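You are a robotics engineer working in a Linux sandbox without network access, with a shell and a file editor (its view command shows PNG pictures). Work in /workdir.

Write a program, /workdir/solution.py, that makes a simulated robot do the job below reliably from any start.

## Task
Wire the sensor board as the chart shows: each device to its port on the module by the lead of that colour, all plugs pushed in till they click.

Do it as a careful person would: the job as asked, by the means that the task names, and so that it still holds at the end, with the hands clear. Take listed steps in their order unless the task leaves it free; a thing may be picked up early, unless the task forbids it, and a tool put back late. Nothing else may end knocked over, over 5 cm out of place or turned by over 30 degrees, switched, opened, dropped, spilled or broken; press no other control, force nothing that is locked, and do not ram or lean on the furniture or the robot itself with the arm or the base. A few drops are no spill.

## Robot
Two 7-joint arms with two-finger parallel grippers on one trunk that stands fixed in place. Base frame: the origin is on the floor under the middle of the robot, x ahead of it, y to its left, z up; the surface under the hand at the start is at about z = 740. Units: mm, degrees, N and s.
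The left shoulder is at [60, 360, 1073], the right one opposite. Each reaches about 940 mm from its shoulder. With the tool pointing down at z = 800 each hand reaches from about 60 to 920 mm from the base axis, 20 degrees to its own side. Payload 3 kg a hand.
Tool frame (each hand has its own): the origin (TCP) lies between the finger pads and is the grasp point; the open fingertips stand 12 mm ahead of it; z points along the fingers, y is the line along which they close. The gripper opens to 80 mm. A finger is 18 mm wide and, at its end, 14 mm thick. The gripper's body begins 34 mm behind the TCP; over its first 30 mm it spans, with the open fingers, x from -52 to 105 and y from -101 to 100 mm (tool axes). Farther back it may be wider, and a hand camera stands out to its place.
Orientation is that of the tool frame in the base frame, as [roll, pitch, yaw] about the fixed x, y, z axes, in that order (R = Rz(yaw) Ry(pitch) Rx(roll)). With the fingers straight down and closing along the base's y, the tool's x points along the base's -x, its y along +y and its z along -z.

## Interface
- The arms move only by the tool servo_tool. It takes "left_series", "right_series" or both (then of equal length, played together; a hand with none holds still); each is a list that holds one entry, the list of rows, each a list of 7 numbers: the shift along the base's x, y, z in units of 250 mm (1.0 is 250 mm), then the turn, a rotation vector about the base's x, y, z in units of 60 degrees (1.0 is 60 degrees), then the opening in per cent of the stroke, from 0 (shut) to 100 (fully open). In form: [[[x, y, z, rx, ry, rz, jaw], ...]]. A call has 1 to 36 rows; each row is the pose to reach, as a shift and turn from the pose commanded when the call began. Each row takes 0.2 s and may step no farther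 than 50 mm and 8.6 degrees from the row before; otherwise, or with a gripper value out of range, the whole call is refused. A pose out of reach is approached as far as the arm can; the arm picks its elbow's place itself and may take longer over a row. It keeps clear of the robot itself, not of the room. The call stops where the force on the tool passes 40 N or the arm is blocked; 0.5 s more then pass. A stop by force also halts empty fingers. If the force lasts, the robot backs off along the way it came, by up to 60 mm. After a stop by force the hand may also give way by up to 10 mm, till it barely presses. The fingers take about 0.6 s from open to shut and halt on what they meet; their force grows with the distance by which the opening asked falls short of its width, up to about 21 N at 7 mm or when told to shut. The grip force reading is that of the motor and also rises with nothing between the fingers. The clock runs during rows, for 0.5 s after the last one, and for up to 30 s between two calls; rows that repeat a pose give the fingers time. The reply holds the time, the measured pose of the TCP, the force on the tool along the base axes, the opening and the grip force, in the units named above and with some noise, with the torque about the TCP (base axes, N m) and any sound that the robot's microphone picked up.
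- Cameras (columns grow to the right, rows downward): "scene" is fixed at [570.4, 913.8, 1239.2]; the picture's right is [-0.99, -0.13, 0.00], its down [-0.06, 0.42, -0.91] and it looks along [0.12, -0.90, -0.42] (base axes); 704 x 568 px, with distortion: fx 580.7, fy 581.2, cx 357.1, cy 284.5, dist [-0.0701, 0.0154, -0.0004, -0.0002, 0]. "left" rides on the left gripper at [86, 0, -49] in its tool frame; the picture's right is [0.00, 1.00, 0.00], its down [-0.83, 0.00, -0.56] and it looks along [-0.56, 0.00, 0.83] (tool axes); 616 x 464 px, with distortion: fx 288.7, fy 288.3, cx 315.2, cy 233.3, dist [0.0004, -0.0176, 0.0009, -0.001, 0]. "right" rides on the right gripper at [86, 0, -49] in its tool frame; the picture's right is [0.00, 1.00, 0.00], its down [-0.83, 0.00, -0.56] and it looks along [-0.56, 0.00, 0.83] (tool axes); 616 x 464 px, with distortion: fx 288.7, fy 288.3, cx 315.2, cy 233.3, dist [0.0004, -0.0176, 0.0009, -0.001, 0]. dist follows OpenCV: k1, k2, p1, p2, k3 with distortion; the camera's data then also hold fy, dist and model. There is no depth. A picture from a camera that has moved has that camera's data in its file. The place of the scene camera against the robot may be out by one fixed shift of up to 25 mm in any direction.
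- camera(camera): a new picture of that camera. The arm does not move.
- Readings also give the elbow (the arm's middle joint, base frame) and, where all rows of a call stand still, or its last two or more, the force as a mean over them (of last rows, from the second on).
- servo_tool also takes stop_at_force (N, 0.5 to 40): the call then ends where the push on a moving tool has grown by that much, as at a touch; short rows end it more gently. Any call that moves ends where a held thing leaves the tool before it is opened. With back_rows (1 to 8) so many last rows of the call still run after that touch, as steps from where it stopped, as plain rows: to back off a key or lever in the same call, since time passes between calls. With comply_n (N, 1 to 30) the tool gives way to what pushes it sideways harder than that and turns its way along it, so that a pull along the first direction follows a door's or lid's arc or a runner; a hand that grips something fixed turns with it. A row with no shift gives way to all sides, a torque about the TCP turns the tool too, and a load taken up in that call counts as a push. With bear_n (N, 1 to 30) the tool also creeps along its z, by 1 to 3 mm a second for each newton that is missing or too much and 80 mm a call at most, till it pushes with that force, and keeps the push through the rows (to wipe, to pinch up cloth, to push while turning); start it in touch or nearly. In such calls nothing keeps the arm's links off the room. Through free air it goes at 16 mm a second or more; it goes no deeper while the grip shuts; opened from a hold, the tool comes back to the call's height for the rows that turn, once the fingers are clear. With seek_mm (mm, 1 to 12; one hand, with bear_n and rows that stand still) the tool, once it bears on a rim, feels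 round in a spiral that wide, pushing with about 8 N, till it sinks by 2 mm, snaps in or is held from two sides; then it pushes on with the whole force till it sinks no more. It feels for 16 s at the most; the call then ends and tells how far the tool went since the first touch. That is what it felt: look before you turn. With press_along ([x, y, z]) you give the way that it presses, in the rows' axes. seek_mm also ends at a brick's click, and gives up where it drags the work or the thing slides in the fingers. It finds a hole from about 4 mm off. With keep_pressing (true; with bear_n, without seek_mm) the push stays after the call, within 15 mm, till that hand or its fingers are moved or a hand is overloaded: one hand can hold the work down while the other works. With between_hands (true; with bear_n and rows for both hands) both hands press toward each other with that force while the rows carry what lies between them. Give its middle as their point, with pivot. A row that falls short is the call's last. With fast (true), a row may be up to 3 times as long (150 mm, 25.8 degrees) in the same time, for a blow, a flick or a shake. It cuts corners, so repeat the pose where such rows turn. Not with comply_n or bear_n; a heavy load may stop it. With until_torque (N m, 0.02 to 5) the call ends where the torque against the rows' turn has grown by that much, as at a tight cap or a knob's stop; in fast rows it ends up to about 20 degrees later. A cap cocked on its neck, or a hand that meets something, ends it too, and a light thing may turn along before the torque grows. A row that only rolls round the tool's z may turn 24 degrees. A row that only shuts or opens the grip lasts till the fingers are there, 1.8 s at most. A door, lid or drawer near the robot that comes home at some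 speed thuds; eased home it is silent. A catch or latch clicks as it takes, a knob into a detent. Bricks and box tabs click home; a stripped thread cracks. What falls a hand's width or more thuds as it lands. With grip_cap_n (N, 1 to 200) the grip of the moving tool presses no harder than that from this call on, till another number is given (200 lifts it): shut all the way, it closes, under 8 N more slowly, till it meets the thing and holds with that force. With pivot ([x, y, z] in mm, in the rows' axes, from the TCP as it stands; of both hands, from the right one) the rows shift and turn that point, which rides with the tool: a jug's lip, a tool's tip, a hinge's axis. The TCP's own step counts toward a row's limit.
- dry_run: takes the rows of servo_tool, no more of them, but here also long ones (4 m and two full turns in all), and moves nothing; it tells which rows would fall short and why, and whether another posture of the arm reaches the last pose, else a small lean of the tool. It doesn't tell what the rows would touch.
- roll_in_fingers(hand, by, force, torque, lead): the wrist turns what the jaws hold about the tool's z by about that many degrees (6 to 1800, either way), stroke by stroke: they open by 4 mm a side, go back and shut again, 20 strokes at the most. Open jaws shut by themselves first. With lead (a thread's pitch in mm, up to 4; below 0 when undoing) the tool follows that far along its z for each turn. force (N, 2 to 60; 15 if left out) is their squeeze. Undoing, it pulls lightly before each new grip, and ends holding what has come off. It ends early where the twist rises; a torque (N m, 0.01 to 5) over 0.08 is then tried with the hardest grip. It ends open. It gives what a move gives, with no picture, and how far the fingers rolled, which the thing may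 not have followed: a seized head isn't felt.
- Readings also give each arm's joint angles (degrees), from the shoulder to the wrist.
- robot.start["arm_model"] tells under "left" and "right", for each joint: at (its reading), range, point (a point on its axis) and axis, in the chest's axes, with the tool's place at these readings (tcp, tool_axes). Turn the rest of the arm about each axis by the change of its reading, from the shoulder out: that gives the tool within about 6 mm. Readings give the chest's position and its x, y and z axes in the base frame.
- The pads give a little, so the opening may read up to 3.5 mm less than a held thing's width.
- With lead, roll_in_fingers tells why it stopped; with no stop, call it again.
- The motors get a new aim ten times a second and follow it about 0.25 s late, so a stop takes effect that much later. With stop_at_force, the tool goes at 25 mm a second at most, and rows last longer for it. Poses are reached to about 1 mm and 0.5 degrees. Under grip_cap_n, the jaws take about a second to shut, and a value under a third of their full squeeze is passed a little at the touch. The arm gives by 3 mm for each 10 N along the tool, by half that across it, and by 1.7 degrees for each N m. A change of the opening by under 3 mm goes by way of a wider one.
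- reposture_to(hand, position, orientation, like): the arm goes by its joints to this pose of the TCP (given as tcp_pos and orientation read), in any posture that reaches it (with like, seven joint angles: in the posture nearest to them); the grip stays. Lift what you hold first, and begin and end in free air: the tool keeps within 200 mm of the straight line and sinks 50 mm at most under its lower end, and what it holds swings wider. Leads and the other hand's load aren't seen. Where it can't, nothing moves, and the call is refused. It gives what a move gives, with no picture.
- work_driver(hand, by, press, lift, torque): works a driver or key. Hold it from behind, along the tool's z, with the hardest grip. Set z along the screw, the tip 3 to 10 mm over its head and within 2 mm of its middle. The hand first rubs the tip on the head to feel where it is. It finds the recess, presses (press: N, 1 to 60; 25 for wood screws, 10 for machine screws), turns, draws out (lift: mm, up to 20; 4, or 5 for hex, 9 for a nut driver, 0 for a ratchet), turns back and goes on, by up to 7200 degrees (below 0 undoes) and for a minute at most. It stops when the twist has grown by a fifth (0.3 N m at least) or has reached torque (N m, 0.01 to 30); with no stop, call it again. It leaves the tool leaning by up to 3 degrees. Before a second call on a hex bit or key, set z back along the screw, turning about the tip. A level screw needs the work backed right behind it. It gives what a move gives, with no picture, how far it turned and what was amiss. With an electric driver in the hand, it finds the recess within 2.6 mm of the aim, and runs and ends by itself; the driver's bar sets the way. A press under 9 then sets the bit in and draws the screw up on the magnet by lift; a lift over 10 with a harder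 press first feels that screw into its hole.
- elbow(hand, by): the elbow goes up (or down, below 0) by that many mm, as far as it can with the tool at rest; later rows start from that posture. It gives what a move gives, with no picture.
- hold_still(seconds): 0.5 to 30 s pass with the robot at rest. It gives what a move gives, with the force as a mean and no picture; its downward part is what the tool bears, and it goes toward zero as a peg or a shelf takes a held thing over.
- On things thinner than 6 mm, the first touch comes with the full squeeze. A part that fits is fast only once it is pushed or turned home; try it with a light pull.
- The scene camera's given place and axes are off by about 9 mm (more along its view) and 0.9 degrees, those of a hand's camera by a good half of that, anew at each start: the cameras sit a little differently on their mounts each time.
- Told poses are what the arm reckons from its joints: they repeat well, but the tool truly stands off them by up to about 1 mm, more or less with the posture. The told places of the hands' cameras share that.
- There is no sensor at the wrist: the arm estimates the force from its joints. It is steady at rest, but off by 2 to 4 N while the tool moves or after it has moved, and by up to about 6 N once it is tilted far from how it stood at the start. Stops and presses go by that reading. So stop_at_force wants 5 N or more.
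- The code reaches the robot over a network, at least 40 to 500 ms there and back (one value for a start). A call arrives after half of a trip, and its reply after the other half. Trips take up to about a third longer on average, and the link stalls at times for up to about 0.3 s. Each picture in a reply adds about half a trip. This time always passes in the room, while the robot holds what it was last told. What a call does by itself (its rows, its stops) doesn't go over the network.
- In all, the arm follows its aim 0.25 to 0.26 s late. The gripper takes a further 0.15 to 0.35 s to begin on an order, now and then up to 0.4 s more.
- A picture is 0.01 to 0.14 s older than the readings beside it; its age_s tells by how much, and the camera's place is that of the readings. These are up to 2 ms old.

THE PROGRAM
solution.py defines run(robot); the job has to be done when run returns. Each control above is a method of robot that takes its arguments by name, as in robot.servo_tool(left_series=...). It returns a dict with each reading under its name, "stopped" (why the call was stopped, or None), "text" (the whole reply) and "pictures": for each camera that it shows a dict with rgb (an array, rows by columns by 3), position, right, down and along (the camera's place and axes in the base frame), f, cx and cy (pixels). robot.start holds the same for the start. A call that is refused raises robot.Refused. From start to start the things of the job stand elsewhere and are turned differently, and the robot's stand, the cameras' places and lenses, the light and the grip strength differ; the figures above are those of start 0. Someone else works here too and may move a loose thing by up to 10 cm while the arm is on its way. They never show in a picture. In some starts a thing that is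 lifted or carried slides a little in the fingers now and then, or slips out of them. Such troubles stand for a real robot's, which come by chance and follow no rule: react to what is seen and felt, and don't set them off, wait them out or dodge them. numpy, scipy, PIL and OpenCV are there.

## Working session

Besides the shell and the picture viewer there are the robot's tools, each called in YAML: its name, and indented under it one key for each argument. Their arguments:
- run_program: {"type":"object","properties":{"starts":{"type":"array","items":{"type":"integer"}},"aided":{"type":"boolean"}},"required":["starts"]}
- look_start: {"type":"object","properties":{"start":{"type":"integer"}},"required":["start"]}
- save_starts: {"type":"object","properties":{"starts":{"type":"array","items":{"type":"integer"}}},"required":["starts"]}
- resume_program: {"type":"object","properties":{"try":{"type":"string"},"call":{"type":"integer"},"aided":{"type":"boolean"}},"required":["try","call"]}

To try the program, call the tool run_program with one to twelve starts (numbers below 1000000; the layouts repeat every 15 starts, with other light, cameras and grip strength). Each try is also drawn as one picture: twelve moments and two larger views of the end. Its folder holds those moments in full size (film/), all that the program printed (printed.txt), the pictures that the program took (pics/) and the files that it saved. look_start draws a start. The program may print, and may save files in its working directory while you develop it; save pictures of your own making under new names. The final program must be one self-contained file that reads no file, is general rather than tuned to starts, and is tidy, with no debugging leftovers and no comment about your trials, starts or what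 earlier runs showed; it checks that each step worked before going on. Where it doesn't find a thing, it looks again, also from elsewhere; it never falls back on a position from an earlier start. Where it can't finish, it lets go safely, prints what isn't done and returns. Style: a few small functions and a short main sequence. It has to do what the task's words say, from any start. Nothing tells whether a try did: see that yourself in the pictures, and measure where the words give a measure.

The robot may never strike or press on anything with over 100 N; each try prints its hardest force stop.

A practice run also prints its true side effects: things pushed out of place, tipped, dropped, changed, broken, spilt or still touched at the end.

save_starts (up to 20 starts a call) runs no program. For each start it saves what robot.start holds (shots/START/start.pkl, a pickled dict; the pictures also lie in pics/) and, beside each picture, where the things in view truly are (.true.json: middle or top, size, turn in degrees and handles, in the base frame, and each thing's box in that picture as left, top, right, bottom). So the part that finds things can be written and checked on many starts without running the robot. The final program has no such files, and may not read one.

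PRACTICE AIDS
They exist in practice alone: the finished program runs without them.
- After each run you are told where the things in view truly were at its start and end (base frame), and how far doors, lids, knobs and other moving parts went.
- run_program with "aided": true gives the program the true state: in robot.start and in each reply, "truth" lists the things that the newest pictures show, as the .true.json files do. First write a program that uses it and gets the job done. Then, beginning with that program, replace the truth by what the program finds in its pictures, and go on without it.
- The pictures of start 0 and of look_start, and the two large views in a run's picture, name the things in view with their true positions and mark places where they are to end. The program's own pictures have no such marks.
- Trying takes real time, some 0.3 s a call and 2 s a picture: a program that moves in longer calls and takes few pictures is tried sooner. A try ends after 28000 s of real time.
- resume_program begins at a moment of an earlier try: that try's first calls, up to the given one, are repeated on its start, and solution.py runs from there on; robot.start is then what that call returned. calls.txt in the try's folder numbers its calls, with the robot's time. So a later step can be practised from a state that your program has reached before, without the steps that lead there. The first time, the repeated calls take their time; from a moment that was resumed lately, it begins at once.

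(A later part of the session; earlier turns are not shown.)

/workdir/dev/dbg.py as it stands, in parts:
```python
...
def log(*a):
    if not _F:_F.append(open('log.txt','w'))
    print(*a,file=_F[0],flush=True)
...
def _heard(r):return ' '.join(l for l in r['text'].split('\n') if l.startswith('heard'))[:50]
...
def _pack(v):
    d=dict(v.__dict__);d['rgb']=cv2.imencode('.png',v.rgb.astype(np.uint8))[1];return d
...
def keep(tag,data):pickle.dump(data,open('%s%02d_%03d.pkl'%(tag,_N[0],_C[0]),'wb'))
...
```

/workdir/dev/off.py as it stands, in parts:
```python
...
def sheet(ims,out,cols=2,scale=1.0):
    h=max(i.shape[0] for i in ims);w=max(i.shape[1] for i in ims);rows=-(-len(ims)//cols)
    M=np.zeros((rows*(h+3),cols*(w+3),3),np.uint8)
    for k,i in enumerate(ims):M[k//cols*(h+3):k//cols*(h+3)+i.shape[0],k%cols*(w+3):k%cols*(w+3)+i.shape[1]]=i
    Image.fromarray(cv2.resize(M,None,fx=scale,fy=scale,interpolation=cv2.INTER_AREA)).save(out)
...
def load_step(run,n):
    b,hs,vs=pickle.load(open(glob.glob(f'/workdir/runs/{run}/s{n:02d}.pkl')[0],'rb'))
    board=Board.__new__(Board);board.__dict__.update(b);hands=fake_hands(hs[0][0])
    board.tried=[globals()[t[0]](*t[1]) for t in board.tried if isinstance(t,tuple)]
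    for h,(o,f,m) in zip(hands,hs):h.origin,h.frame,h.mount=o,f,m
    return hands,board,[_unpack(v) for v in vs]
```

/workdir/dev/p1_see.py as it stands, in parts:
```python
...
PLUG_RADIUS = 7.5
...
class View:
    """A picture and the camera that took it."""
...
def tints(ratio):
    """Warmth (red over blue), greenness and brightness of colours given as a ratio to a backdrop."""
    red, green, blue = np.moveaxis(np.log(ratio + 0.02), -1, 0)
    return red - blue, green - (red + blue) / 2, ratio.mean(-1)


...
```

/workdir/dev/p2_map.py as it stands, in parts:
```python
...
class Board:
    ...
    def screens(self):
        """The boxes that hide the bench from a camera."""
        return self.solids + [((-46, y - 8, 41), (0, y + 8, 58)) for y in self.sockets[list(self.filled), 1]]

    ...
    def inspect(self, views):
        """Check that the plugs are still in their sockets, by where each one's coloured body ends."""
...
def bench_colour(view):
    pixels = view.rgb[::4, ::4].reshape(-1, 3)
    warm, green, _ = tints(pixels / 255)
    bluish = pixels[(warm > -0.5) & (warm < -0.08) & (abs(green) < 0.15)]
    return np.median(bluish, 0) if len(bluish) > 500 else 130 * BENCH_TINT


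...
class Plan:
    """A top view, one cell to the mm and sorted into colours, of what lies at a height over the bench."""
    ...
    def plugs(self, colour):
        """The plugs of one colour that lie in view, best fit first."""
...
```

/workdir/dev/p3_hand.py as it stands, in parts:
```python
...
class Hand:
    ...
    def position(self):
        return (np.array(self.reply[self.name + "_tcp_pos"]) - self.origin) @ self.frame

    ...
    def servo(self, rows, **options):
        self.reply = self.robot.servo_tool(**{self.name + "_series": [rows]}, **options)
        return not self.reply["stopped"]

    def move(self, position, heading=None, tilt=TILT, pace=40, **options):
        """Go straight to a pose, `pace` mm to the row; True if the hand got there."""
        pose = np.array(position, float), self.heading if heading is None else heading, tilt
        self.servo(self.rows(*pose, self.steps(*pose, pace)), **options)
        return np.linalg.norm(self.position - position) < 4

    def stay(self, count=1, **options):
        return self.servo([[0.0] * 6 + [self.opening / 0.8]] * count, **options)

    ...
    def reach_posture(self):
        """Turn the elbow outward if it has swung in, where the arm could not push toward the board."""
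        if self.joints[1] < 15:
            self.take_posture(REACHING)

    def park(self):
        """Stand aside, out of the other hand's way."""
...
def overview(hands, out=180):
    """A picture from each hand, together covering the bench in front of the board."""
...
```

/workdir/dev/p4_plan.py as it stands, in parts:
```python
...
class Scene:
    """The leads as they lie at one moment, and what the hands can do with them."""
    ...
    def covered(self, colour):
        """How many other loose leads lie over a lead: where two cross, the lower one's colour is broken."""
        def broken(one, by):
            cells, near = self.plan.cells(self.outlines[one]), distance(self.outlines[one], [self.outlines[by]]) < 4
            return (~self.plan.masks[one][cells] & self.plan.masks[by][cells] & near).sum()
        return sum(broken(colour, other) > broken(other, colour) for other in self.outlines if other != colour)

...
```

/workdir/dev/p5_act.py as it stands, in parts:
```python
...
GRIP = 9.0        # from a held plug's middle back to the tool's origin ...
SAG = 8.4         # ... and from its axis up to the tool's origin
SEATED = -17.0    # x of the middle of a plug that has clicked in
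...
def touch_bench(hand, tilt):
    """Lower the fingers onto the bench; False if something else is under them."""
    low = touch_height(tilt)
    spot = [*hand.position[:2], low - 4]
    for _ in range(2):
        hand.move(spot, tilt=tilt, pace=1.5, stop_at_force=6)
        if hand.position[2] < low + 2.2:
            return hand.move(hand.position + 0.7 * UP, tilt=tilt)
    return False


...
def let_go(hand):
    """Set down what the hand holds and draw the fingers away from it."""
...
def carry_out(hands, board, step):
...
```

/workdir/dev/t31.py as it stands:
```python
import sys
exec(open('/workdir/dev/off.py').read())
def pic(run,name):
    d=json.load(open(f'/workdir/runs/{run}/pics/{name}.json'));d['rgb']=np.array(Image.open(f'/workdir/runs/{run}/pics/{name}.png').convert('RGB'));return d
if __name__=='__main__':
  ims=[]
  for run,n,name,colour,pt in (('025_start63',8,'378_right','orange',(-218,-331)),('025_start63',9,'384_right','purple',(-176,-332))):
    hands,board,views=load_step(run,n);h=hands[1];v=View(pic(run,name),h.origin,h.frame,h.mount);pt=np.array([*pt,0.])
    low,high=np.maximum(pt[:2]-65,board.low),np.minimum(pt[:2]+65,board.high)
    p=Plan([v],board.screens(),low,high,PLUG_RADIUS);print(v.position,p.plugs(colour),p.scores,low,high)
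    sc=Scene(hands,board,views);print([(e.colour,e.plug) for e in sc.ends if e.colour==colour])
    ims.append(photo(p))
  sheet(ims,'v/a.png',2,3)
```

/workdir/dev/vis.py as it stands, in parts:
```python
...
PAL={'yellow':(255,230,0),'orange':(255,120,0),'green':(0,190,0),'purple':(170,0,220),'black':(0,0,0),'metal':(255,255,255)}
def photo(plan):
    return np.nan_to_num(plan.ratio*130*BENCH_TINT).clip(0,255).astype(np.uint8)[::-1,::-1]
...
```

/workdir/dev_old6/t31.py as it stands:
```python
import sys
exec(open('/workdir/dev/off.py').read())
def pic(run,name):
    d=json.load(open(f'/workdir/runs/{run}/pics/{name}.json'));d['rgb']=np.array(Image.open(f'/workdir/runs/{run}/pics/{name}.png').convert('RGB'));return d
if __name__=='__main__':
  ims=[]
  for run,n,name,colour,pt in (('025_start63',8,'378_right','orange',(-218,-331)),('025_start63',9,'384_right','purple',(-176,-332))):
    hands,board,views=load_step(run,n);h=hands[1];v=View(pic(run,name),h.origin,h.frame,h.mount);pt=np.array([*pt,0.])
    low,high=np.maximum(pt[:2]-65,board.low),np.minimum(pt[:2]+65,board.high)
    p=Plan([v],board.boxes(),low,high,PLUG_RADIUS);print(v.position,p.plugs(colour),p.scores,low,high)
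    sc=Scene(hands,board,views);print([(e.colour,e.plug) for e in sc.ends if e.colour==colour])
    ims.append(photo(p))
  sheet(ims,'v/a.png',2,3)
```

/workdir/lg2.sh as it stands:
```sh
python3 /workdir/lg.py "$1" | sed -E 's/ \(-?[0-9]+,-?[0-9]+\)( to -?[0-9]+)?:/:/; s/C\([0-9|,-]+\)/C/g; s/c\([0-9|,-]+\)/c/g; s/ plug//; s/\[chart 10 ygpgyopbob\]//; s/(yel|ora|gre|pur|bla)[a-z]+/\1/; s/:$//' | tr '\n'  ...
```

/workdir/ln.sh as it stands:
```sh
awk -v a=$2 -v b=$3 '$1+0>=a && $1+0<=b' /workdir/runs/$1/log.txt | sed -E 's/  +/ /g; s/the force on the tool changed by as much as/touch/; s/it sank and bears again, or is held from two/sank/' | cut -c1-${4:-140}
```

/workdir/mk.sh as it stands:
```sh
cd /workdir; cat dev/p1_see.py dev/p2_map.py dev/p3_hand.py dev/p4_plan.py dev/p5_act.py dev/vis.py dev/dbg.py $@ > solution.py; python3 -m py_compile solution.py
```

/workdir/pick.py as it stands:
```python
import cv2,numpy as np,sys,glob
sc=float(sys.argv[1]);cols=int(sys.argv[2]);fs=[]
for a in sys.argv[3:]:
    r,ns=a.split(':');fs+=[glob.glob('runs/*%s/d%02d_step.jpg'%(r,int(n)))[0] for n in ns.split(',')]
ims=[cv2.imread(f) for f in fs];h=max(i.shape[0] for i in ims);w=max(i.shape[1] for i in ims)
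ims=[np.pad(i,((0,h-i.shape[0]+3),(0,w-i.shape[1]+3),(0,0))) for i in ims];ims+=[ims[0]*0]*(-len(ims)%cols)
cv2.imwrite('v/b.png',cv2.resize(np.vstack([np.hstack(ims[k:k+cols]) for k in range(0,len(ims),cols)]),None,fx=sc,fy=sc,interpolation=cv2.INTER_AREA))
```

```bash
cd /workdir && sh lg2.sh '028*' | cut -c1-900; for s in 96 97 102 91; do grep LOOK runs/028_start$s/log.txt | tail -4; done; python3 pick.py 0.7 3 028_start100:1,2,3,8,14,20
```

```text
028_start100 |1 draw l gre|2 draw r ora|3 draw l pur|4 rake r yel|5 draw r yel|6 rake r bla|7 rake r bla|8 rake r bla|9 hold l pur: C + +|10 hold r bla: C + +|11 hold r ora: C + +|12 hold l gre|13 hold l gre cable|14 hold l gre cable|15 hold l gre cable|16 hold l gre cable|17 hold l gre cable|18 hold l gre cable|19 hold l gre cable|20 hold l gre cable|21 hold l gre|22 hold l gre cable|23 hold l gre cable|24 hold l gre cable|25 hold l gre cable|26 hold l gre|27 hold l gre cable|28 hold l gre cable|29 hold l gre cable|30 hold l gre cable|31 hold r yel: C + FAR572r + FAR573r FAR575r|32 hold l gre|33 hold l gre cable|34 hold l gre cable|35 hold l gre cable|36 hold l gre|37 hold l gre cable|38 hold l gre cable|39 hold l gre cable|40 hold l gre|41 hold l gre cable|42 hold l gre cable|43 hold l gre cable|44 hold l gre|45 hold l gre cable|46 hold l gre cable|47 hold l gre cable|48 hold l gre|49 
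028_start101 |1 draw l gre|2 draw r ora|3 draw r bla|4 rake l pur|5 draw l pur|6 rake r yel|7 rake r yel|8 rake r yel|9 hold r yel cable: c C C FAR225l + FAR228l +|10 hold l pur: C R + +|11 hold r ora: C + +|12 hold r gre: C + +|13 hold r bla: C + +|14 DONE t1029
028_start102 |1 draw l gre|2 draw r ora|3 draw r pur|4 rake r yel|5 draw r yel|6 rake r bla|7 rake r bla|8 rake r bla|9 rake l yel|10 hold l yel: C x213 FAR215l C R + FAR254r + FAR257r|11 hold r ora: C x293 + FAR294r FAR296r x303 + FAR304l FAR306l|12 hold r gre: c c C R + +|13 hold r pur: C R + +|14 hold r bla: C + +|15 DONE t1106
028_start103 |1 draw l ora|2 draw r gre|3 draw l ora|4 rake r yel|5 draw r yel|6 rake l pur|7 draw l pur|8 rake l bla|9 rake r bla|10 rake r bla|11 rake r bla|12 rake r bla|13 hold l ora: C + +|14 hold l gre: C R + +|15 hold r bla: C + +|16 hold l pur: C + +|17 hold r yel: C R + +|18 DONE t981
028_start104 |1 draw l gre|2 draw r ora|3 draw l bla|4 rake r pur|5 draw r pur|6 rake r yel|7 rake l yel|8 hold l bla: C + FAR192l + FAR195l|9 rake l yel|10 hold l yel: C R + +|11 hold l gre: C R x297 + FAR300l +|12 hold l ora: C + +|13 hold r pur: C R + +|14 DONE t962
028_start116 |1 draw l gre|2 draw r ora|3 draw r bla|4 rake l pur|5 draw l pur|6 draw r bla|7 rake r yel|8 rake r yel|9 hold l pur: C + +|10 rake l yel|11 rake l yel|12 rake r yel|13 hold r yel: C R + +|14 hold l gre: C R + +|15 hold r ora: C + +|16 hold r bla: C + +|17 DONE t917
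028_start91 |1 draw l pur|2 draw r ora|3 rake r bla|4 draw r bla|5 rake r yel|6 hold l gre cable: C C R x173 + FAR174l FAR176l +|7 hold r yel: C R + +|8 hold l pur: C R + +|9 hold r bla: C + x327 FAR329l|10 mend 9: POP344 c C + +|11 hold r ora: C + +|12 DONE t979
028_start93 |1 draw l gre|2 draw r ora|3 draw r pur|4 rake r bla|5 rake r bla|6 rake l bla|7 rake r bla|8 hold r gre: C R + +|9 hold r yel cable: FAR199r C C R + +|10 hold r ora: C + +|11 hold r pur: C R x349 + FAR352l +|12 rake r bla|13 hold r bla: C + +|14 DONE t984
028_start94 |1 draw l gre|2 draw r ora|3 draw l pur|4 rake l bla|5 draw l bla|6 rake r yel|7 rake r yel|8 hold r yel: C + +|9 hold r ora: C + +|10 hold r gre: C R + +|11 hold l bla: C + +|12 hold l pur: C R + +|13 DONE t858
028_start96 |1 draw r ora|2 draw l gre|3 draw r ora|4 rake l pur|5 draw l pur|6 rake l bla|7 rake r yel|8 rake r yel|9 rake r bla|10 draw r bla|11 hold r ora: C + +|12 hold r bla: C + +|13 rake r yel|14 hold r yel cable: [snag [-153. -160. 197.7]] FAR320r C c c C C + x405|15 mend 0: POP420 C C C + x478|16 mend 0: POP492 C C C + +|17 hold l gre: C R + +|18 hold l pur: C + +|19 DONE t1578
028_start97 |1 draw l gre|2 draw r ora|3 draw r pur|4 rake l yel|5 draw l yel|6 rake l bla|7 rake l bla|8 hold r ora: c c C + +|9 hold r gre: C + +|10 rake l bla|11 rake r bla|12 rake l bla|13 rake l bla|14 rake r bla|15 rake r bla|16 rake r bla|17 rake r bla|18 rake l bla|19 rake r bla|20 rake r bla|21 rake r bla|22 rake r bla|23 hold r bla cable: C C + +|24 hold l yel: C R + +|25 hold r pur: C R + +|26 DONE t1342
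028_start98 |1 draw r gre|2 draw r pur|3 rake l ora|4 draw l ora|5 rake l yel|6 draw l yel|7 rake l bla|8 rake l bla|9 rake r bla|10 rake r bla: passed187r|11 hold l yel: C R + +|12 hold l ora: C + +|13 hold r gre: C R + +|14 hold r pur: C R + +|15 hold r bla: C + +|16 DONE t980|
LOOK 16 call 485 0:-2/1.0 5:2/0.8 7:2/0.9 8:0/1.0 9:2/0.7
LOOK 17 call 555 0:-2/1.0 4:-2/1.0 5:2/0.9 7:2/0.9 8:0/1.0 9:2/0.7
LOOK 18 call 603 0:-2/1.0 1:-2/1.0 3:0/1.0 4:-2/1.0 5:2/0.8 7:2/0.9 8:0/1.0 9:2/0.7
LOOK 19 call 649 0:-2/1.0 1:-2/1.0 2:-2/1.0 3:-0/1.0 4:-2/1.0 5:2/0.8 6:2/1.0 7:2/0.9 8:0/1.0 9:2/0.7
LOOK 23 call 452 1:-0/1.0 3:-0/1.0 5:-0/1.0 8:2/1.0
LOOK 24 call 521 1:-0/1.0 3:-0/1.0 5:-0/1.0 7:-2/1.0 8:2/1.0 9:-2/0.8
LOOK 25 call 570 0:-0/1.0 1:-0/1.0 3:-0/1.0 4:-0/1.0 5:-0/1.0 7:-2/1.0 8:2/1.0 9:-2/0.8
LOOK 26 call 617 0:-0/1.0 1:-0/1.0 2:-0/1.0 3:-0/1.0 4:-0/1.0 5:-0/1.0 6:-2/1.0 7:-2/1.0 8:2/1.0 9:-2/0.8
LOOK 12 call 312 0:-0/1.0 4:0/1.0 5:-2/1.0 8:-0/1.0
LOOK 13 call 380 0:-0/1.0 1:-0/1.0 3:-0/1.0 4:0/1.0 5:-2/1.0 8:-0/1.0
LOOK 14 call 427 0:-0/1.0 1:-0/1.0 2:-0/1.0 3:-0/1.0 4:0/1.0 5:-2/1.0 6:-0/1.0 8:-0/1.0
LOOK 15 call 476 0:-0/1.0 1:-0/1.0 2:-0/1.0 3:0/1.0 4:0/1.0 5:-2/1.0 6:-0/1.0 7:-0/0.9 8:-0/1.0 9:-0/0.8
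LOOK 9 call 286 0:0/1.0 1:2/1.0 2:-0/1.0 3:0/1.0 4:2/0.9 6:0/1.0
LOOK 10 call 338 0:-0/1.0 1:2/1.0 2:-0/1.0 3:-0/1.0 4:0/0.9 6:2/1.0 9:-0/0.8
LOOK 11 call 390 0:0/1.0 1:2/1.0 2:-0/1.0 3:-0/1.0 4:0/0.9 6:0/1.0 7:2/0.9 9:-0/0.7
LOOK 12 call 437 0:0/1.0 1:2/1.0 2:-0/1.0 3:0/1.0 4:0/0.9 5:-0/1.0 6:0/1.0 7:2/0.9 8:-0/1.0 9:-0/0.7
```

View /workdir/v/b.png

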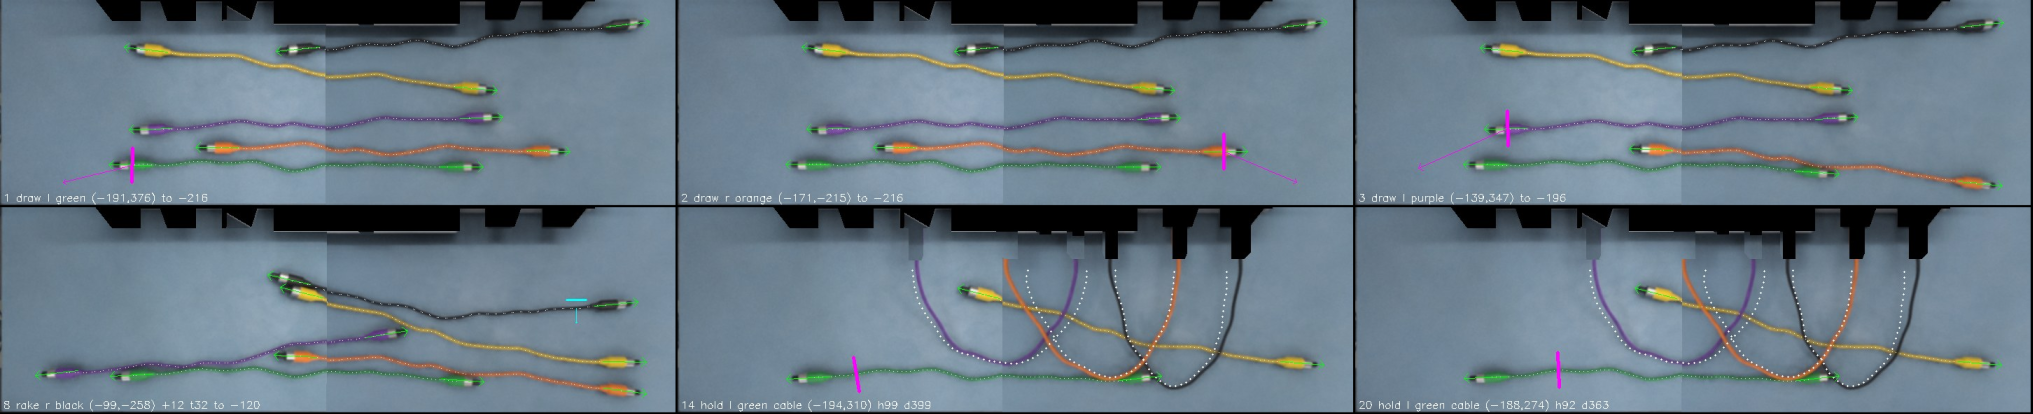

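```bash
cd /workdir && sh ln.sh 028_start100 38 44 130; cat > dev/t32.py <<'EOF'
exec(open('/workdir/dev/t31.py').read().split("if __name__")[0])
run='028_start100';hands,board,views=load_step(run,1);h=hands[0]
v=View(pic(run,'050_left'),h.origin,h.frame,h.mount);pt=np.array([-191,376,0.])
low,high=np.maximum(pt[:2]-65,board.low),np.minimum(pt[:2]+65,board.high)
p=Plan([v],board.screens(),low,high,PLUG_RADIUS);print(v.position,p.plugs('green'),p.scores,bench_colour(v),[bench_colour(w) for w in views])
m=np.full(p.points.shape,128,np.uint8)
for c in PAL:m[p.masks[c]]=PAL[c]
sheet([v.rgb.astype(np.uint8),cv2.resize(photo(p),None,fx=3,fy=3),cv2.resize(m[::-1,::-1],None,fx=3,fy=3)],'v/a.png',3,1)
w,g,b=tints(p.ratio);k=g>0.15;print(np.percentile(w[k],[10,50,90]).round(2).tolist(),np.percentile(g[k],[10,50,90]).round(2).tolist())
EOF
python3 dev/t32.py
```

```text
 38 r [-214.9 -249.6 235.4] h-0 E0.6 F [-1 0 0] g80.0 q [ -92 25 99 146 -84 26 -103] 
 39 l [-193. 329.9 164.6] h88 E1.3 F [-1 3 1] g22.3 q [-108 -26 118 132 -13 42 -69] 
 41 l [-189.9 364.4 165.1] h88 E0.3 F [0 3 0] g22.3 q [-111 -26 118 133 -15 40 -72] 
 42 l [-189.9 365.8 32.5] h89 E1.3 F [ 0 3 -1] g22.3 q [-126 -44 135 129 -3 26 -72] 
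 43 l [-189.4 365. 18.1] h89 E7.3 F [ 0 4 -1] g22.0 q [-126 -46 136 129 -3 25 -71] touch 
 44 l [-189.7 365.1 18.2] h89 E7.3 F [ 0 3 -1] g22.3 q [-126 -46 136 129 -2 25 -71] touch 
[-194.4  378.8  263.9] [Plug(middle=array([-189.8,  373.5,    7.5]), heading=np.float64(88.80000000000001))] [np.float64(2.4)] [ 93. 114. 132.] [array([ 92., 112., 128.], dtype=float32), array([142., 163., 181.], dtype=float32)]
[-0.01, 0.03, 0.14] [0.23, 0.56, 0.67]
```

View /workdir/v/a.png

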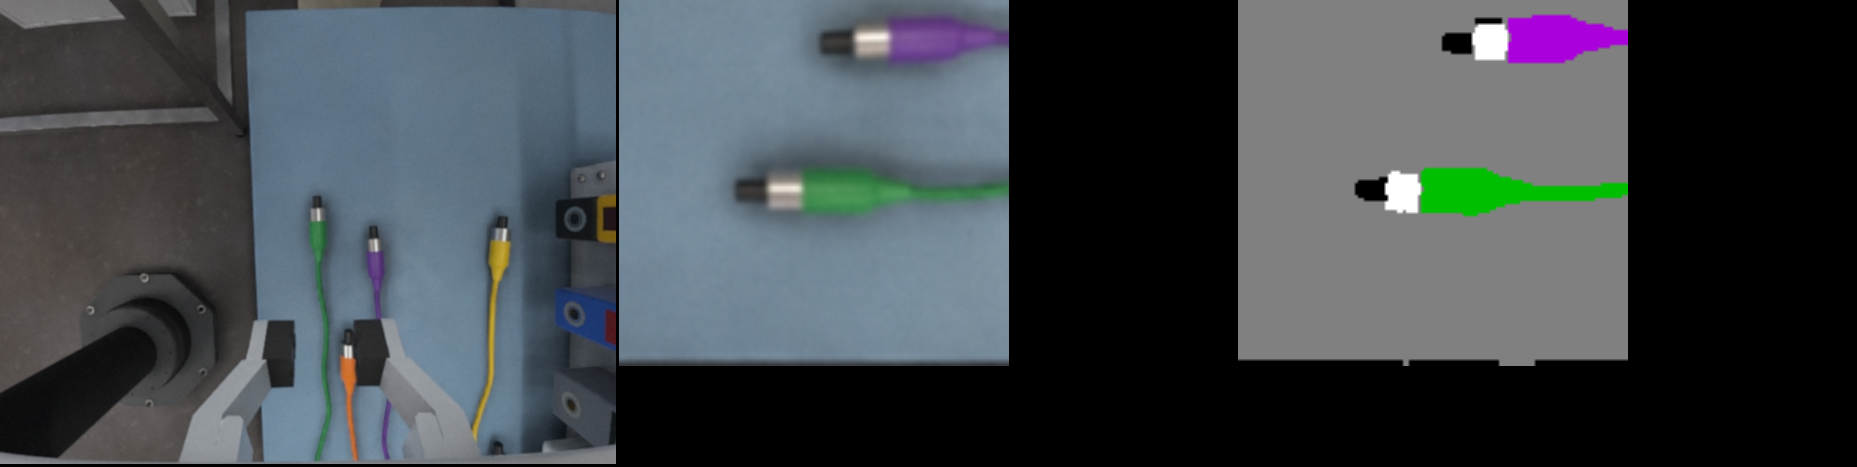

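```bash
cd /workdir && cat > dev/t33.py <<'EOF'
import glob,re,numpy as np,pickle
np.set_printoptions(precision=1,suppress=True,linewidth=200)
for d in sorted(glob.glob('runs/02[568]*')):
    T={'l':[],'r':[]}
    for l in open(d+'/log.txt'):
        m=re.match(r'\s+\d+ ([lr]) \[\s*(\S+)\s+(\S+)\s+(\S+?)\s*\] h(\S+) E(\S+) .* g(2[12]\.\d).*changed by as much',l)
        if m and float(m[4])<24:T[m[1]].append([float(m[k]) for k in(2,3,4,6)])
    b,hs,_=pickle.load(open(d+'/s01.pkl','rb'))
    out=d[5:]+' z0 %.1f'%hs[0][0][2]
    for h in 'lr':
        a=np.array(T[h]).reshape(-1,4);e=a[:,3]-4   # height over the expected bench
        out+='  %s n%2d %s'%(h,len(a),np.percentile(e,[0,50,100]) if len(a) else '')
    print(out)
EOF
python3 dev/t33.py
```

```text
025_start60 z0 740.0  l n 4 [0.1 0.8 0.8]  r n 5 [0.  0.4 0.5]
025_start61 z0 740.7  l n 4 [-0.4 -0.4 -0.2]  r n 5 [-0.2  0.   0.3]
025_start63 z0 740.9  l n 1 [-0.5 -0.5 -0.5]  r n 7 [-0.6 -0.5 -0.3]
025_start64 z0 740.5  l n 6 [-0.4 -0.2  0. ]  r n 3 [-0.3 -0.2 -0.1]
025_start65 z0 739.7  l n10 [0.1 3.8 9. ]  r n 4 [0.3 0.4 0.5]
025_start66 z0 739.9  l n 5 [0.5 0.6 0.8]  r n 4 [0.6 0.7 0.9]
025_start67 z0 739.2  l n 6 [0.9 1.1 1.3]  r n 3 [1.5 1.5 1.6]
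025_start68 z0 740.5  l n 7 [-0.5 -0.2  0.1]  r n 2 [-0.3 -0.1  0.1]
025_start70 z0 739.1  l n 4 [0.7 0.8 0.9]  r n 5 [0.6 1.  1.4]
025_start71 z0 739.9  l n 4 [0.2 0.3 0.6]  r n 6 [0.5 0.6 0.9]
025_start73 z0 740.2  l n 4 [-0.4 -0.3 -0.2]  r n 7 [0.  0.2 0.4]
025_start74 z0 739.4  l n 5 [0.6 0.6 0.8]  r n 4 [0.7 0.8 0.8]
026_start75 z0 740.5  l n 5 [-0.1 -0.1  0. ]  r n 4 [-0.4 -0.3 -0.2]
026_start77 z0 739.8  l n 4 [0.3 0.4 0.5]  r n 7 [1.2 1.3 1.8]
026_start78 z0 739.5  l n 1 [0.6 0.6 0.6]  r n 7 [0.5 0.7 0.9]
026_start79 z0 740.4  l n 6 [-0.3 -0.2  0.2]  r n 3 [0.  0.  0.1]
026_start80 z0 739.8  l n 6 [-0.2  0.3  1.1]  r n 4 [0.6 0.6 0.7]
026_start81 z0 740.6  l n 4 [-0.7 -0.3  0.5]  r n 6 [-0.9 -0.7 -0.4]
026_start83 z0 739.5  l n 6 [0.6 1.5 1.9]  r n 4 [0.5 0.8 0.9]
026_start84 z0 739.1  l n 5 [0.9 1.1 1.6]  r n 4 [1.  1.1 1.4]
026_start85 z0 740.6  l n 4 [-0.3 -0.2 -0.2]  r n 5 [-0.7 -0.5 -0.4]
026_start86 z0 739.8  l n 3 [0.3 0.5 0.5]  r n 2 [0.2 0.2 0.3]
026_start87 z0 739.9  l n 1 [0.3 0.3 0.3]  r n 8 [0.2 0.3 0.5]
026_start88 z0 741.3  l n 2 [-1.3 -1.2 -1.2]  r n 4 [-1.1 -1.  -0.9]
028_start100 z0 738.6  l n110 [0.3 3.5 3.9]  r n 5 [1.4 1.5 1.6]
028_start101 z0 739.6  l n 3 [0.9 1.  1.1]  r n 6 [0.5 0.7 1.1]
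028_start102 z0 739.9  l n 2 [0.4 0.5 0.5]  r n 7 [0.5 0.6 0.8]
028_start103 z0 740.3  l n 6 [-0.4 -0.2  0.1]  r n 4 [-0.2 -0.1  0. ]
028_start104 z0 739.4  l n 6 [0.7 0.9 1.1]  r n 3 [0.5 0.7 0.8]
028_start116 z0 740.3  l n 4 [-0.3 -0.2  0.2]  r n 5 [0.1 0.2 0.3]
028_start91 z0 739.1  l n 3 [1.1 1.2 1.7]  r n 5 [1.2 1.2 1.4]
028_start93 z0 739.7  l n 1 [0.6 0.6 0.6]  r n 7 [0.1 0.3 0.4]
028_start94 z0 740.2  l n 5 [-0.1  0.   0.4]  r n 4 [0.4 0.5 0.6]
028_start96 z0 739.2  l n 4 [0.6 1.  1. ]  r n 6 [1.6 1.7 1.9]
028_start97 z0 739.7  l n 3 [0.4 0.6 0.6]  r n 6 [0.4 0.7 0.8]
028_start98 z0 740.1  l n 4 [0.1 0.1 0.3]  r n 5 [-0.1  0.2  0.3]
```

```bash
cd /workdir && for s in 96 97; do echo $s; grep -B1 -E "heard: (snap|pop|.*pop)" runs/028_start$s/log.txt | grep -v "^--" | grep -E "heard|sank" | sed -E 's/  +/ /g; s/q \[[^]]*\]//; s/it sank and bears again, or is held from two/sank/' | cut -c1-110; done; grep LOOK runs/028_start96/log.txt | sed -n '12,16p';  grep LOOK runs/028_start97/log.txt | sed -n '9,12p'; sh ln.sh 028_start96 305 322 150; python3 pick.py 0.7 3 028_start96:13,14,15,16,17,19
```

```text
96
 228 r [ -25. -145.2 60.7] h-0 E19.6 F [ 0 -2 2] g13.9  sank heard: snap 
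 238 l [-27.1 65.1 59.6] h0 E17.2 F [ 0 -2 -1] g13.9  sank heard: snap 
 277 r [ -25.1 -220.4 60.9] h0 E19.8 F [-1 -2 0] g13.9  sank heard: snap 
 286 l [-26.7 -61.3 61.2] h1 E18.3 F [ 0 -1 0] g13.9  sank heard: snap 
 396 l [-23.5 372.8 61.4] h0 E21.0 F [-2 -1 1] g13.5  sank heard: snap 
 420 l [-71.1 374.8 58.3] h-0 E1.0 F [ 2 -2 0] g13.9  heard: pop 
 469 l [-25.9 373.5 58.2] h-0 E18.0 F [-1 -2 0] g13.9  sank heard: snap 
 492 l [-70.9 374.8 57.7] h0 E1.0 F [ 1 -2 2] g13.9  heard: pop 
 540 l [-25.9 373.4 58. ] h-0 E18.6 F [-2 -2 1] g13.9  sank heard: snap 
 549 r [-25. 107.9 62.4] h-0 E20.4 F [ 0 -2 3] g13.9  sank heard: snap 
 588 l [-25.2 300.7 60.7] h1 E19.1 F [-2 0 1] g13.9  sank heard: snap 
 597 r [-24.4 149.6 61. ] h0 E19.8 F [-2 -1 2] g13.9  sank heard: snap 
 634 l [-25.4 229. 60.9] h0 E19.5 F [-2 0 0] g13.9  sank heard: snap 
 643 r [-24. -18.7 60.9] h0 E20.3 F [ 0 -3 2] g13.9  sank heard: snap 
97
 201 r [ -25.3 -144.8 58.7] h-0 E19.1 F [-4 2 1] g13.7  sank heard: snap 
 210 l [-26.9 65. 61. ] h1 E16.8 F [ 2 3 -3] g13.7  sank heard: snap 
 250 l [-24.7 302.6 58.1] h1 E19.5 F [ 2 1 -2] g13.7  sank heard: snap 
 259 r [-26.3 150.1 58.3] h0 E17.7 F [-2 3 0] g13.7  sank heard: snap 
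 505 r [ -24.5 -221.3 59.4] h2 E19.5 F [-4 3 2] g13.7  sank heard: snap 
 514 l [-25.5 -60.6 60.2] h1 E18.6 F [ 1 3 -3] g13.7  sank heard: snap 
 554 l [-26.7 374.8 58.4] h-0 E17.7 F [ 0 1 -3] g13.7  sank heard: snap 
 563 r [-26.9 107. 60.5] h2 E17.1 F [-3 2 2] g13.7  sank heard: snap 
 602 l [-26.8 230.9 58. ] h-0 E17.6 F [ 1 2 -2] g13.7  sank heard: snap 
 611 r [-25.9 -18. 59.4] h0 E17.7 F [-3 3 1] g13.7  sank heard: snap 
LOOK 12 call 246 5:2/0.8 8:0/1.0
LOOK 13 call 293 5:2/0.8 7:2/0.9 8:-0/1.0 9:0/0.8
LOOK 14 call 309 5:2/0.8 7:2/0.9 8:0/1.0 9:0/0.8
LOOK 15 call 413 0:-2/1.0 5:2/0.8 7:2/1.0 8:0/1.0 9:2/0.7
LOOK 16 call 485 0:-2/1.0 5:2/0.8 7:2/0.9 8:0/1.0 9:2/0.7
LOOK 9 call 218 5:-2/1.0 8:-2/1.0
LOOK 10 call 266 1:-0/1.0 3:-0/1.0 5:-2/1.0 8:-2/1.0
LOOK 11 call 281 1:-0/1.0 3:-0/1.0 5:-2/1.0 8:-2/1.0
LOOK 12 call 295 1:-0/1.0 3:-0/1.0 5:-2/1.0 8:-2/1.0
 305 r [-135.2 -160.1 164.1] h0 E1.1 F [ 1 -1 2] g4.0 q [-36 31 54 126 -91 28 -91] 
 306 both [-214.6 260.3 235.3] h1 E0.6 g28.1 F[ 2 -1 0] [-215.1 -100.2 235.7] h-0 E0.7 g4.0 F[ 0 -1 2] 
 310 l [-215.8 379.7 234.9] h-1 E0.8 F [ 2 -1 0] g28.1 q [-109 32 98 148 -83 21 -124] 
 311 r [-158.9 -109.9 165.2] h-91 E0.7 F [0 2 1] g21.8 q [ -8 43 50 98 -55 86 -28] 
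 313 r [-159.7 -155.7 164.9] h-89 E0.3 F [2 1 0] g21.8 q [-39 39 64 117 -46 53 -41] 
 314 r [-159.3 -155.2 30.1] h-89 E0.4 F [-1 -2 2] g21.8 q [-28 52 49 114 -59 44 -33] 
 315 r [-159.4 -155.2 13.8] h-89 E5.8 F [ 1 -1 0] g21.8 q [-27 54 47 113 -61 43 -33] touch 
 316 r [-159.4 -155.4 13.9] h-89 E0.6 F [ 1 -1 0] g21.8 q [-27 54 47 113 -61 43 -33] 
 317 r [-159.4 -155.3 14. ] h-90 E0.1 F [1 0 2] g3.3 q [-27 54 47 113 -61 42 -32] 
 318 r [-157.5 -156.7 187.4] h-90 E3.5 F [ 7 1 -10] g3.3 q [-41 37 66 117 -42 54 -42] 
 319 r [-153. -160. 197.7] h-90 E351.8 F [ 10 3 -12] g3.3 q [-42 36 67 116 -42 56 -42] touch 
 320 r [-142. -29.4 88.9] h-90 E4.5 F [ 0 -2 1] g3.3 q [-14 54 52 100 -52 55 -30] FAR 
 321 r [-142.2 -29.7 190.4] h-90 E0.5 F [0 0 0] g3.3 q [-19 45 60 100 -44 63 -34] 
 322 r [-100.4 -171.2 546.4] h-15 E0.6 F [1 0 0] g3.3 q [ -62 26 102 96 -53 73 -120] 
```

View /workdir/v/b.png

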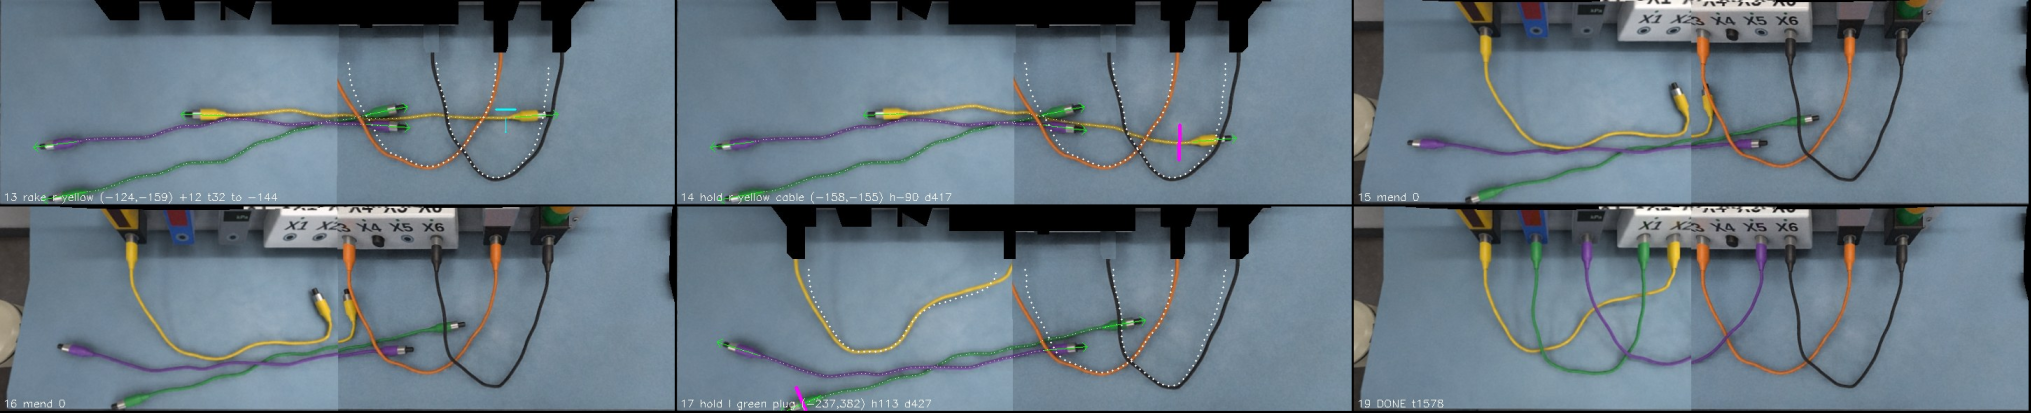

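```bash
cd /workdir && cat > dev/x3.py <<'EOF'
def _grab(hands, board, k):
    pair = board.pair(board.colours[k]);hand = hands[pair.index(k)];hands[1 - pair.index(k)].park()
    hand.opening = 28.0
    grip = board.sockets[k] + [SEATED - GRIP, 0, SAG]
    hand.move(grip + [-140, 0, 120], 0);hand.reach_posture()
    hand.move(grip + [-15, 0, 50], 0);hand.move(grip, pace=5, stop_at_force=8);hand.grip(0);hand.stay(3)
    return hand
def _say(tag,hand):
    r=hand.reply;print(tag,'x%.2f'%hand.position[0],'F',np.round(r[hand.name+'_force'],1),'g%.1f'%hand.gap,_heard(r))
def _see(hands,board,tag):
    v=overview(hands);board.inspect(v);print(tag,board.filled);keep('i'+tag,[_pack(w) for w in v])
def work(hands, board):
    while not board.filled:
        S=Scene(hands,board,overview(hands))
        cost,step=min((o for e in S.ends for o in e.holds if o[1].on_plug),key=lambda o:o[0]+300*S.covered(o[1].colour))
        board.tried.append(step);carry_out(hands,board,step)
    _see(hands,board,'seated')
    for k,fmax in zip(list(board.filled),(11,99)):
        hand=_grab(hands,board,k);_say('grip',hand);p=hand.position;f0=hand.reply[hand.name+'_force'][0]
        for d in np.arange(1,14,1.0):
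            hand.servo([[-1/250,0,0,0,0,0,0]]*3);_say('pull %d'%d,hand)
            if hand.reply[hand.name+'_force'][0]-f0>fmax or 'pop' in _heard(hand.reply):break
        let_go(hand);_see(hands,board,'pulled%d'%k)
        hand=_grab(hands,board,k);_say('grip',hand)
        hand.stay(10,bear_n=15,press_along=[1,0,0]);_say('push',hand)
        let_go(hand);_see(hands,board,'pushed%d'%k)
EOF
sed -i 's/if hand.position\[2\] < low + 2.2:/if hand.position[2] < low + 4.6:/' dev/p5_act.py; sh mk.sh dev/x3.py
```

```text
(no output)
```

run_program:
  starts: [96,97]

```text
start 96: the program ran to its end; ended at 297 s after 151 calls; force stops 2, the hardest at 40 N; side effects: none; picture: runs/029_start96/film.png
truly, at the start (base frame, mm): yellow lead middle [716.0, 38.0, 743.0]; yellow plug middle [714.0, 271.0, 747.0], turned 147.0 degrees; yellow plug middle [726.0, -194.0, 747.0], turned 165.0 degrees; green lead middle [601.0, 160.0, 745.0]; green plug middle [576.0, 382.0, 747.0], turned 177.0 degrees; green plug middle [735.0, -5.0, 751.0], turned 55.0 degrees; purple lead middle [740.0, 153.0, 750.0]; purple plug middle [716.0, 384.0, 747.0], turned 5.0 degrees; purple plug middle [719.0, -74.0, 750.0], turned 172.0 degrees; orange lead middle [585.0, 26.0, 744.0]; orange plug middle [660.0, 242.0, 747.0], turned 140.0 degrees; orange plug middle [566.0, -203.0, 747.0], turned 175.0 degrees; black lead middle [736.0, -51.0, 744.0]; black plug middle [725.0, 181.0, 747.0], turned 177.0 degrees; black plug middle [757.0, -283.0, 747.0], turned 2.0 degrees
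truly, at the end (base frame, mm): yellow lead middle [716.0, 38.0, 743.0]; yellow plug middle [714.0, 271.0, 748.0], turned 22.0 degrees; yellow plug middle [726.0, -194.0, 748.0], turned 152.0 degrees; green lead middle [612.0, 175.0, 745.0]; green plug middle [586.0, 399.0, 748.0], turned 178.0 degrees; green plug middle [735.0, -5.0, 751.0], turned 46.0 degrees; purple lead middle [738.0, 152.0, 747.0]; purple plug middle [704.0, 381.0, 748.0], turned 6.0 degrees; purple plug middle [720.0, -74.0, 751.0], turned 176.0 degrees; orange lead middle [622.0, -33.0, 749.0]; orange plug middle [734.0, 79.0, 752.0], turned -97.0 degrees; orange plug middle [739.0, -156.0, 753.0], turned -87.0 degrees; black lead middle [736.0, -51.0, 744.0]; black plug middle [725.0, 181.0, 748.0], turned 178.0 degrees; black plug middle [757.0, -283.0, 748.0], turned 2.0 degrees
seated {8: np.float64(-0.5), 5: np.float64(0.5)}
grip x-25.49 F [-0.5 -0.9  1.8] g13.9 
pull 1 x-25.59 F [4.  0.1 2.3] g13.9 
pull 2 x-25.59 F [ 6.3 -0.7  2.1] g13.9 
pull 3 x-26.29 F [9.8 0.8 1.2] g13.9 
pull 4 x-26.99 F [ 9.5 -0.1  1.5] g13.9 
pull 5 x-27.69 F [9.8 0.4 2.5] g13.9 
pull 6 x-28.89 F [10.5  1.   2.2] g13.9 
pull 7 x-31.49 F [6.2 0.5 1.1] g13.9 
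pull 8 x-32.79 F [ 4.4 -1.8  1.8] g13.9 
pull 9 x-34.89 F [ 2.6 -4.2  3. ] g13.9 heard: pop
pulled8 {8: np.float64(21.5), 5: np.float64(1.5)}
grip x-25.39 F [ 0.1 -1.2  2.8] g0.0 
push x-13.69 F [-13.4  -4.5   3.2] g0.0 
pushed8 {8: np.float64(21.5), 5: np.float64(0.5)}
grip x-25.43 F [-0.4 -2.2  0.9] g13.9 
pull 1 x-25.43 F [ 3.1 -3.1  1. ] g13.9 
pull 2 x-25.43 F [ 4.  -1.9  1. ] g13.9 
pull 3 x-25.43 F [ 7.  -3.4  1.1] g13.9 
pull 4 x-25.93 F [ 9.6 -4.3  1.1] g13.9 
pull 5 x-26.83 F [10.1 -4.3  1. ] g13.9 
pull 6 x-27.93 F [10.2 -4.3  0.5] g13.9 
pull 7 x-28.83 F [10.5 -4.5  0.4] g13.9 
pull 8 x-32.43 F [ 4.7 -2.3 -0.5] g13.9 
pull 9 x-32.73 F [ 5.1 -1.8 -0.5] g13.9 
pull 10 x-34.83 F [ 2.3 -2.1  0.6] g13.9 heard: pop
pulled5 {8: np.float64(21.5)}
grip x-25.62 F [ 1.9 -0.8  2.6] g0.0 
push x-13.63 F [-14.5   4.1   4. ] g0.0 
pushed5 {8: np.float64(21.5)}

start 97: the program ran to its end; ended at 298 s after 151 calls; force stops 1, the hardest at 40 N; side effects: none; picture: runs/029_start97/film.png
truly, at the start (base frame, mm): yellow lead middle [714.0, 158.0, 743.0]; yellow plug middle [681.0, 388.0, 747.0], turned 163.0 degrees; yellow plug middle [746.0, -72.0, 747.0], turned 176.0 degrees; green lead middle [573.0, 137.0, 743.0]; green plug middle [594.0, 368.0, 747.0], turned 162.0 degrees; green plug middle [550.0, -95.0, 747.0], turned 160.0 degrees; purple lead middle [639.0, 134.0, 743.0]; purple plug middle [633.0, 367.0, 747.0], turned 157.0 degrees; purple plug middle [643.0, -98.0, 747.0], turned 169.0 degrees; orange lead middle [599.0, -62.0, 743.0]; orange plug middle [609.0, 171.0, 747.0], turned 153.0 degrees; orange plug middle [587.0, -294.0, 747.0], turned 165.0 degrees; black lead middle [763.0, -33.0, 743.0]; black plug middle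 [750.0, 199.0, 747.0], turned 170.0 degrees; black plug middle [775.0, -265.0, 747.0], turned 169.0 degrees
truly, at the end (base frame, mm): yellow lead middle [714.0, 158.0, 743.0]; yellow plug middle [681.0, 388.0, 748.0], turned 39.0 degrees; yellow plug middle [746.0, -72.0, 748.0], turned 157.0 degrees; green lead middle [572.0, 136.0, 743.0]; green plug middle [594.0, 368.0, 748.0], turned 49.0 degrees; green plug middle [551.0, -96.0, 748.0], turned 124.0 degrees; purple lead middle [639.0, 134.0, 743.0]; purple plug middle [633.0, 367.0, 747.0], turned 158.0 degrees; purple plug middle [643.0, -99.0, 747.0], turned 164.0 degrees; orange lead middle [627.0, -43.0, 754.0]; orange plug middle [736.0, 73.0, 751.0], turned -111.0 degrees; orange plug middle [745.0, -145.0, 790.0], turned -108.0 degrees; black lead middle [763.0, -33.0, 743.0]; black plug middle [750.0, 199.0, 747.0], turned 170.0 degrees; black plug middle [775.0, -265.0, 747.0], turned 169.0 degrees
seated {8: np.float64(-0.5), 5: np.float64(-0.5)}
grip x-26.12 F [-1.6  2.7  1.1] g13.7 
pull 1 x-26.12 F [1.5 1.8 1. ] g13.7 
pull 2 x-26.12 F [5.7 3.5 0.9] g13.7 
pull 3 x-26.32 F [7.7 3.5 0.6] g13.7 
pull 4 x-26.32 F [7.5 3.2 0.6] g13.7 
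pull 5 x-27.92 F [ 8.   4.2 -0.2] g13.7 
pull 6 x-31.12 F [ 4.1  3.2 -0.2] g13.7 
pull 7 x-31.22 F [ 4.1  3.2 -0.2] g13.7 
pull 8 x-34.02 F [ 0.6  2.1 -0.5] g13.7 heard: pop
pulled8 {8: np.float64(7.5), 5: np.float64(-1.5)}
grip x-25.52 F [-0.9  3.3  1. ] g14.1 
push x-19.42 F [-10.8   1.    1.7] g14.1 
pushed8 {8: np.float64(0.5), 5: np.float64(-0.5)}
grip x-25.38 F [ 2.8  1.5 -1.9] g13.7 
pull 1 x-25.38 F [ 5.9 -0.2 -1.9] g13.7 
pull 2 x-25.38 F [ 9.6 -0.4 -2.2] g13.7 
pull 3 x-25.38 F [ 9.7 -0.3 -2.1] g13.7 
pull 4 x-25.98 F [11.6 -0.7 -2. ] g13.7 
pull 5 x-27.58 F [11.9 -1.7 -2.2] g13.7 
pull 6 x-28.08 F [12. -1. -2.] g13.7 
pull 7 x-31.48 F [ 4.9 -0.4 -0.9] g13.7 
pull 8 x-31.48 F [ 5.  -0.5 -0.8] g13.7 
pull 9 x-33.68 F [ 2.   1.4 -0.5] g13.7 heard: pop
pulled5 {8: np.float64(1.5)}
grip x-24.88 F [ 1.2  0.1 -1.3] g0.0 
push x-13.68 F [-12.5   5.    0.5] g0.0 
pushed5 {8: np.float64(0.5)}
```

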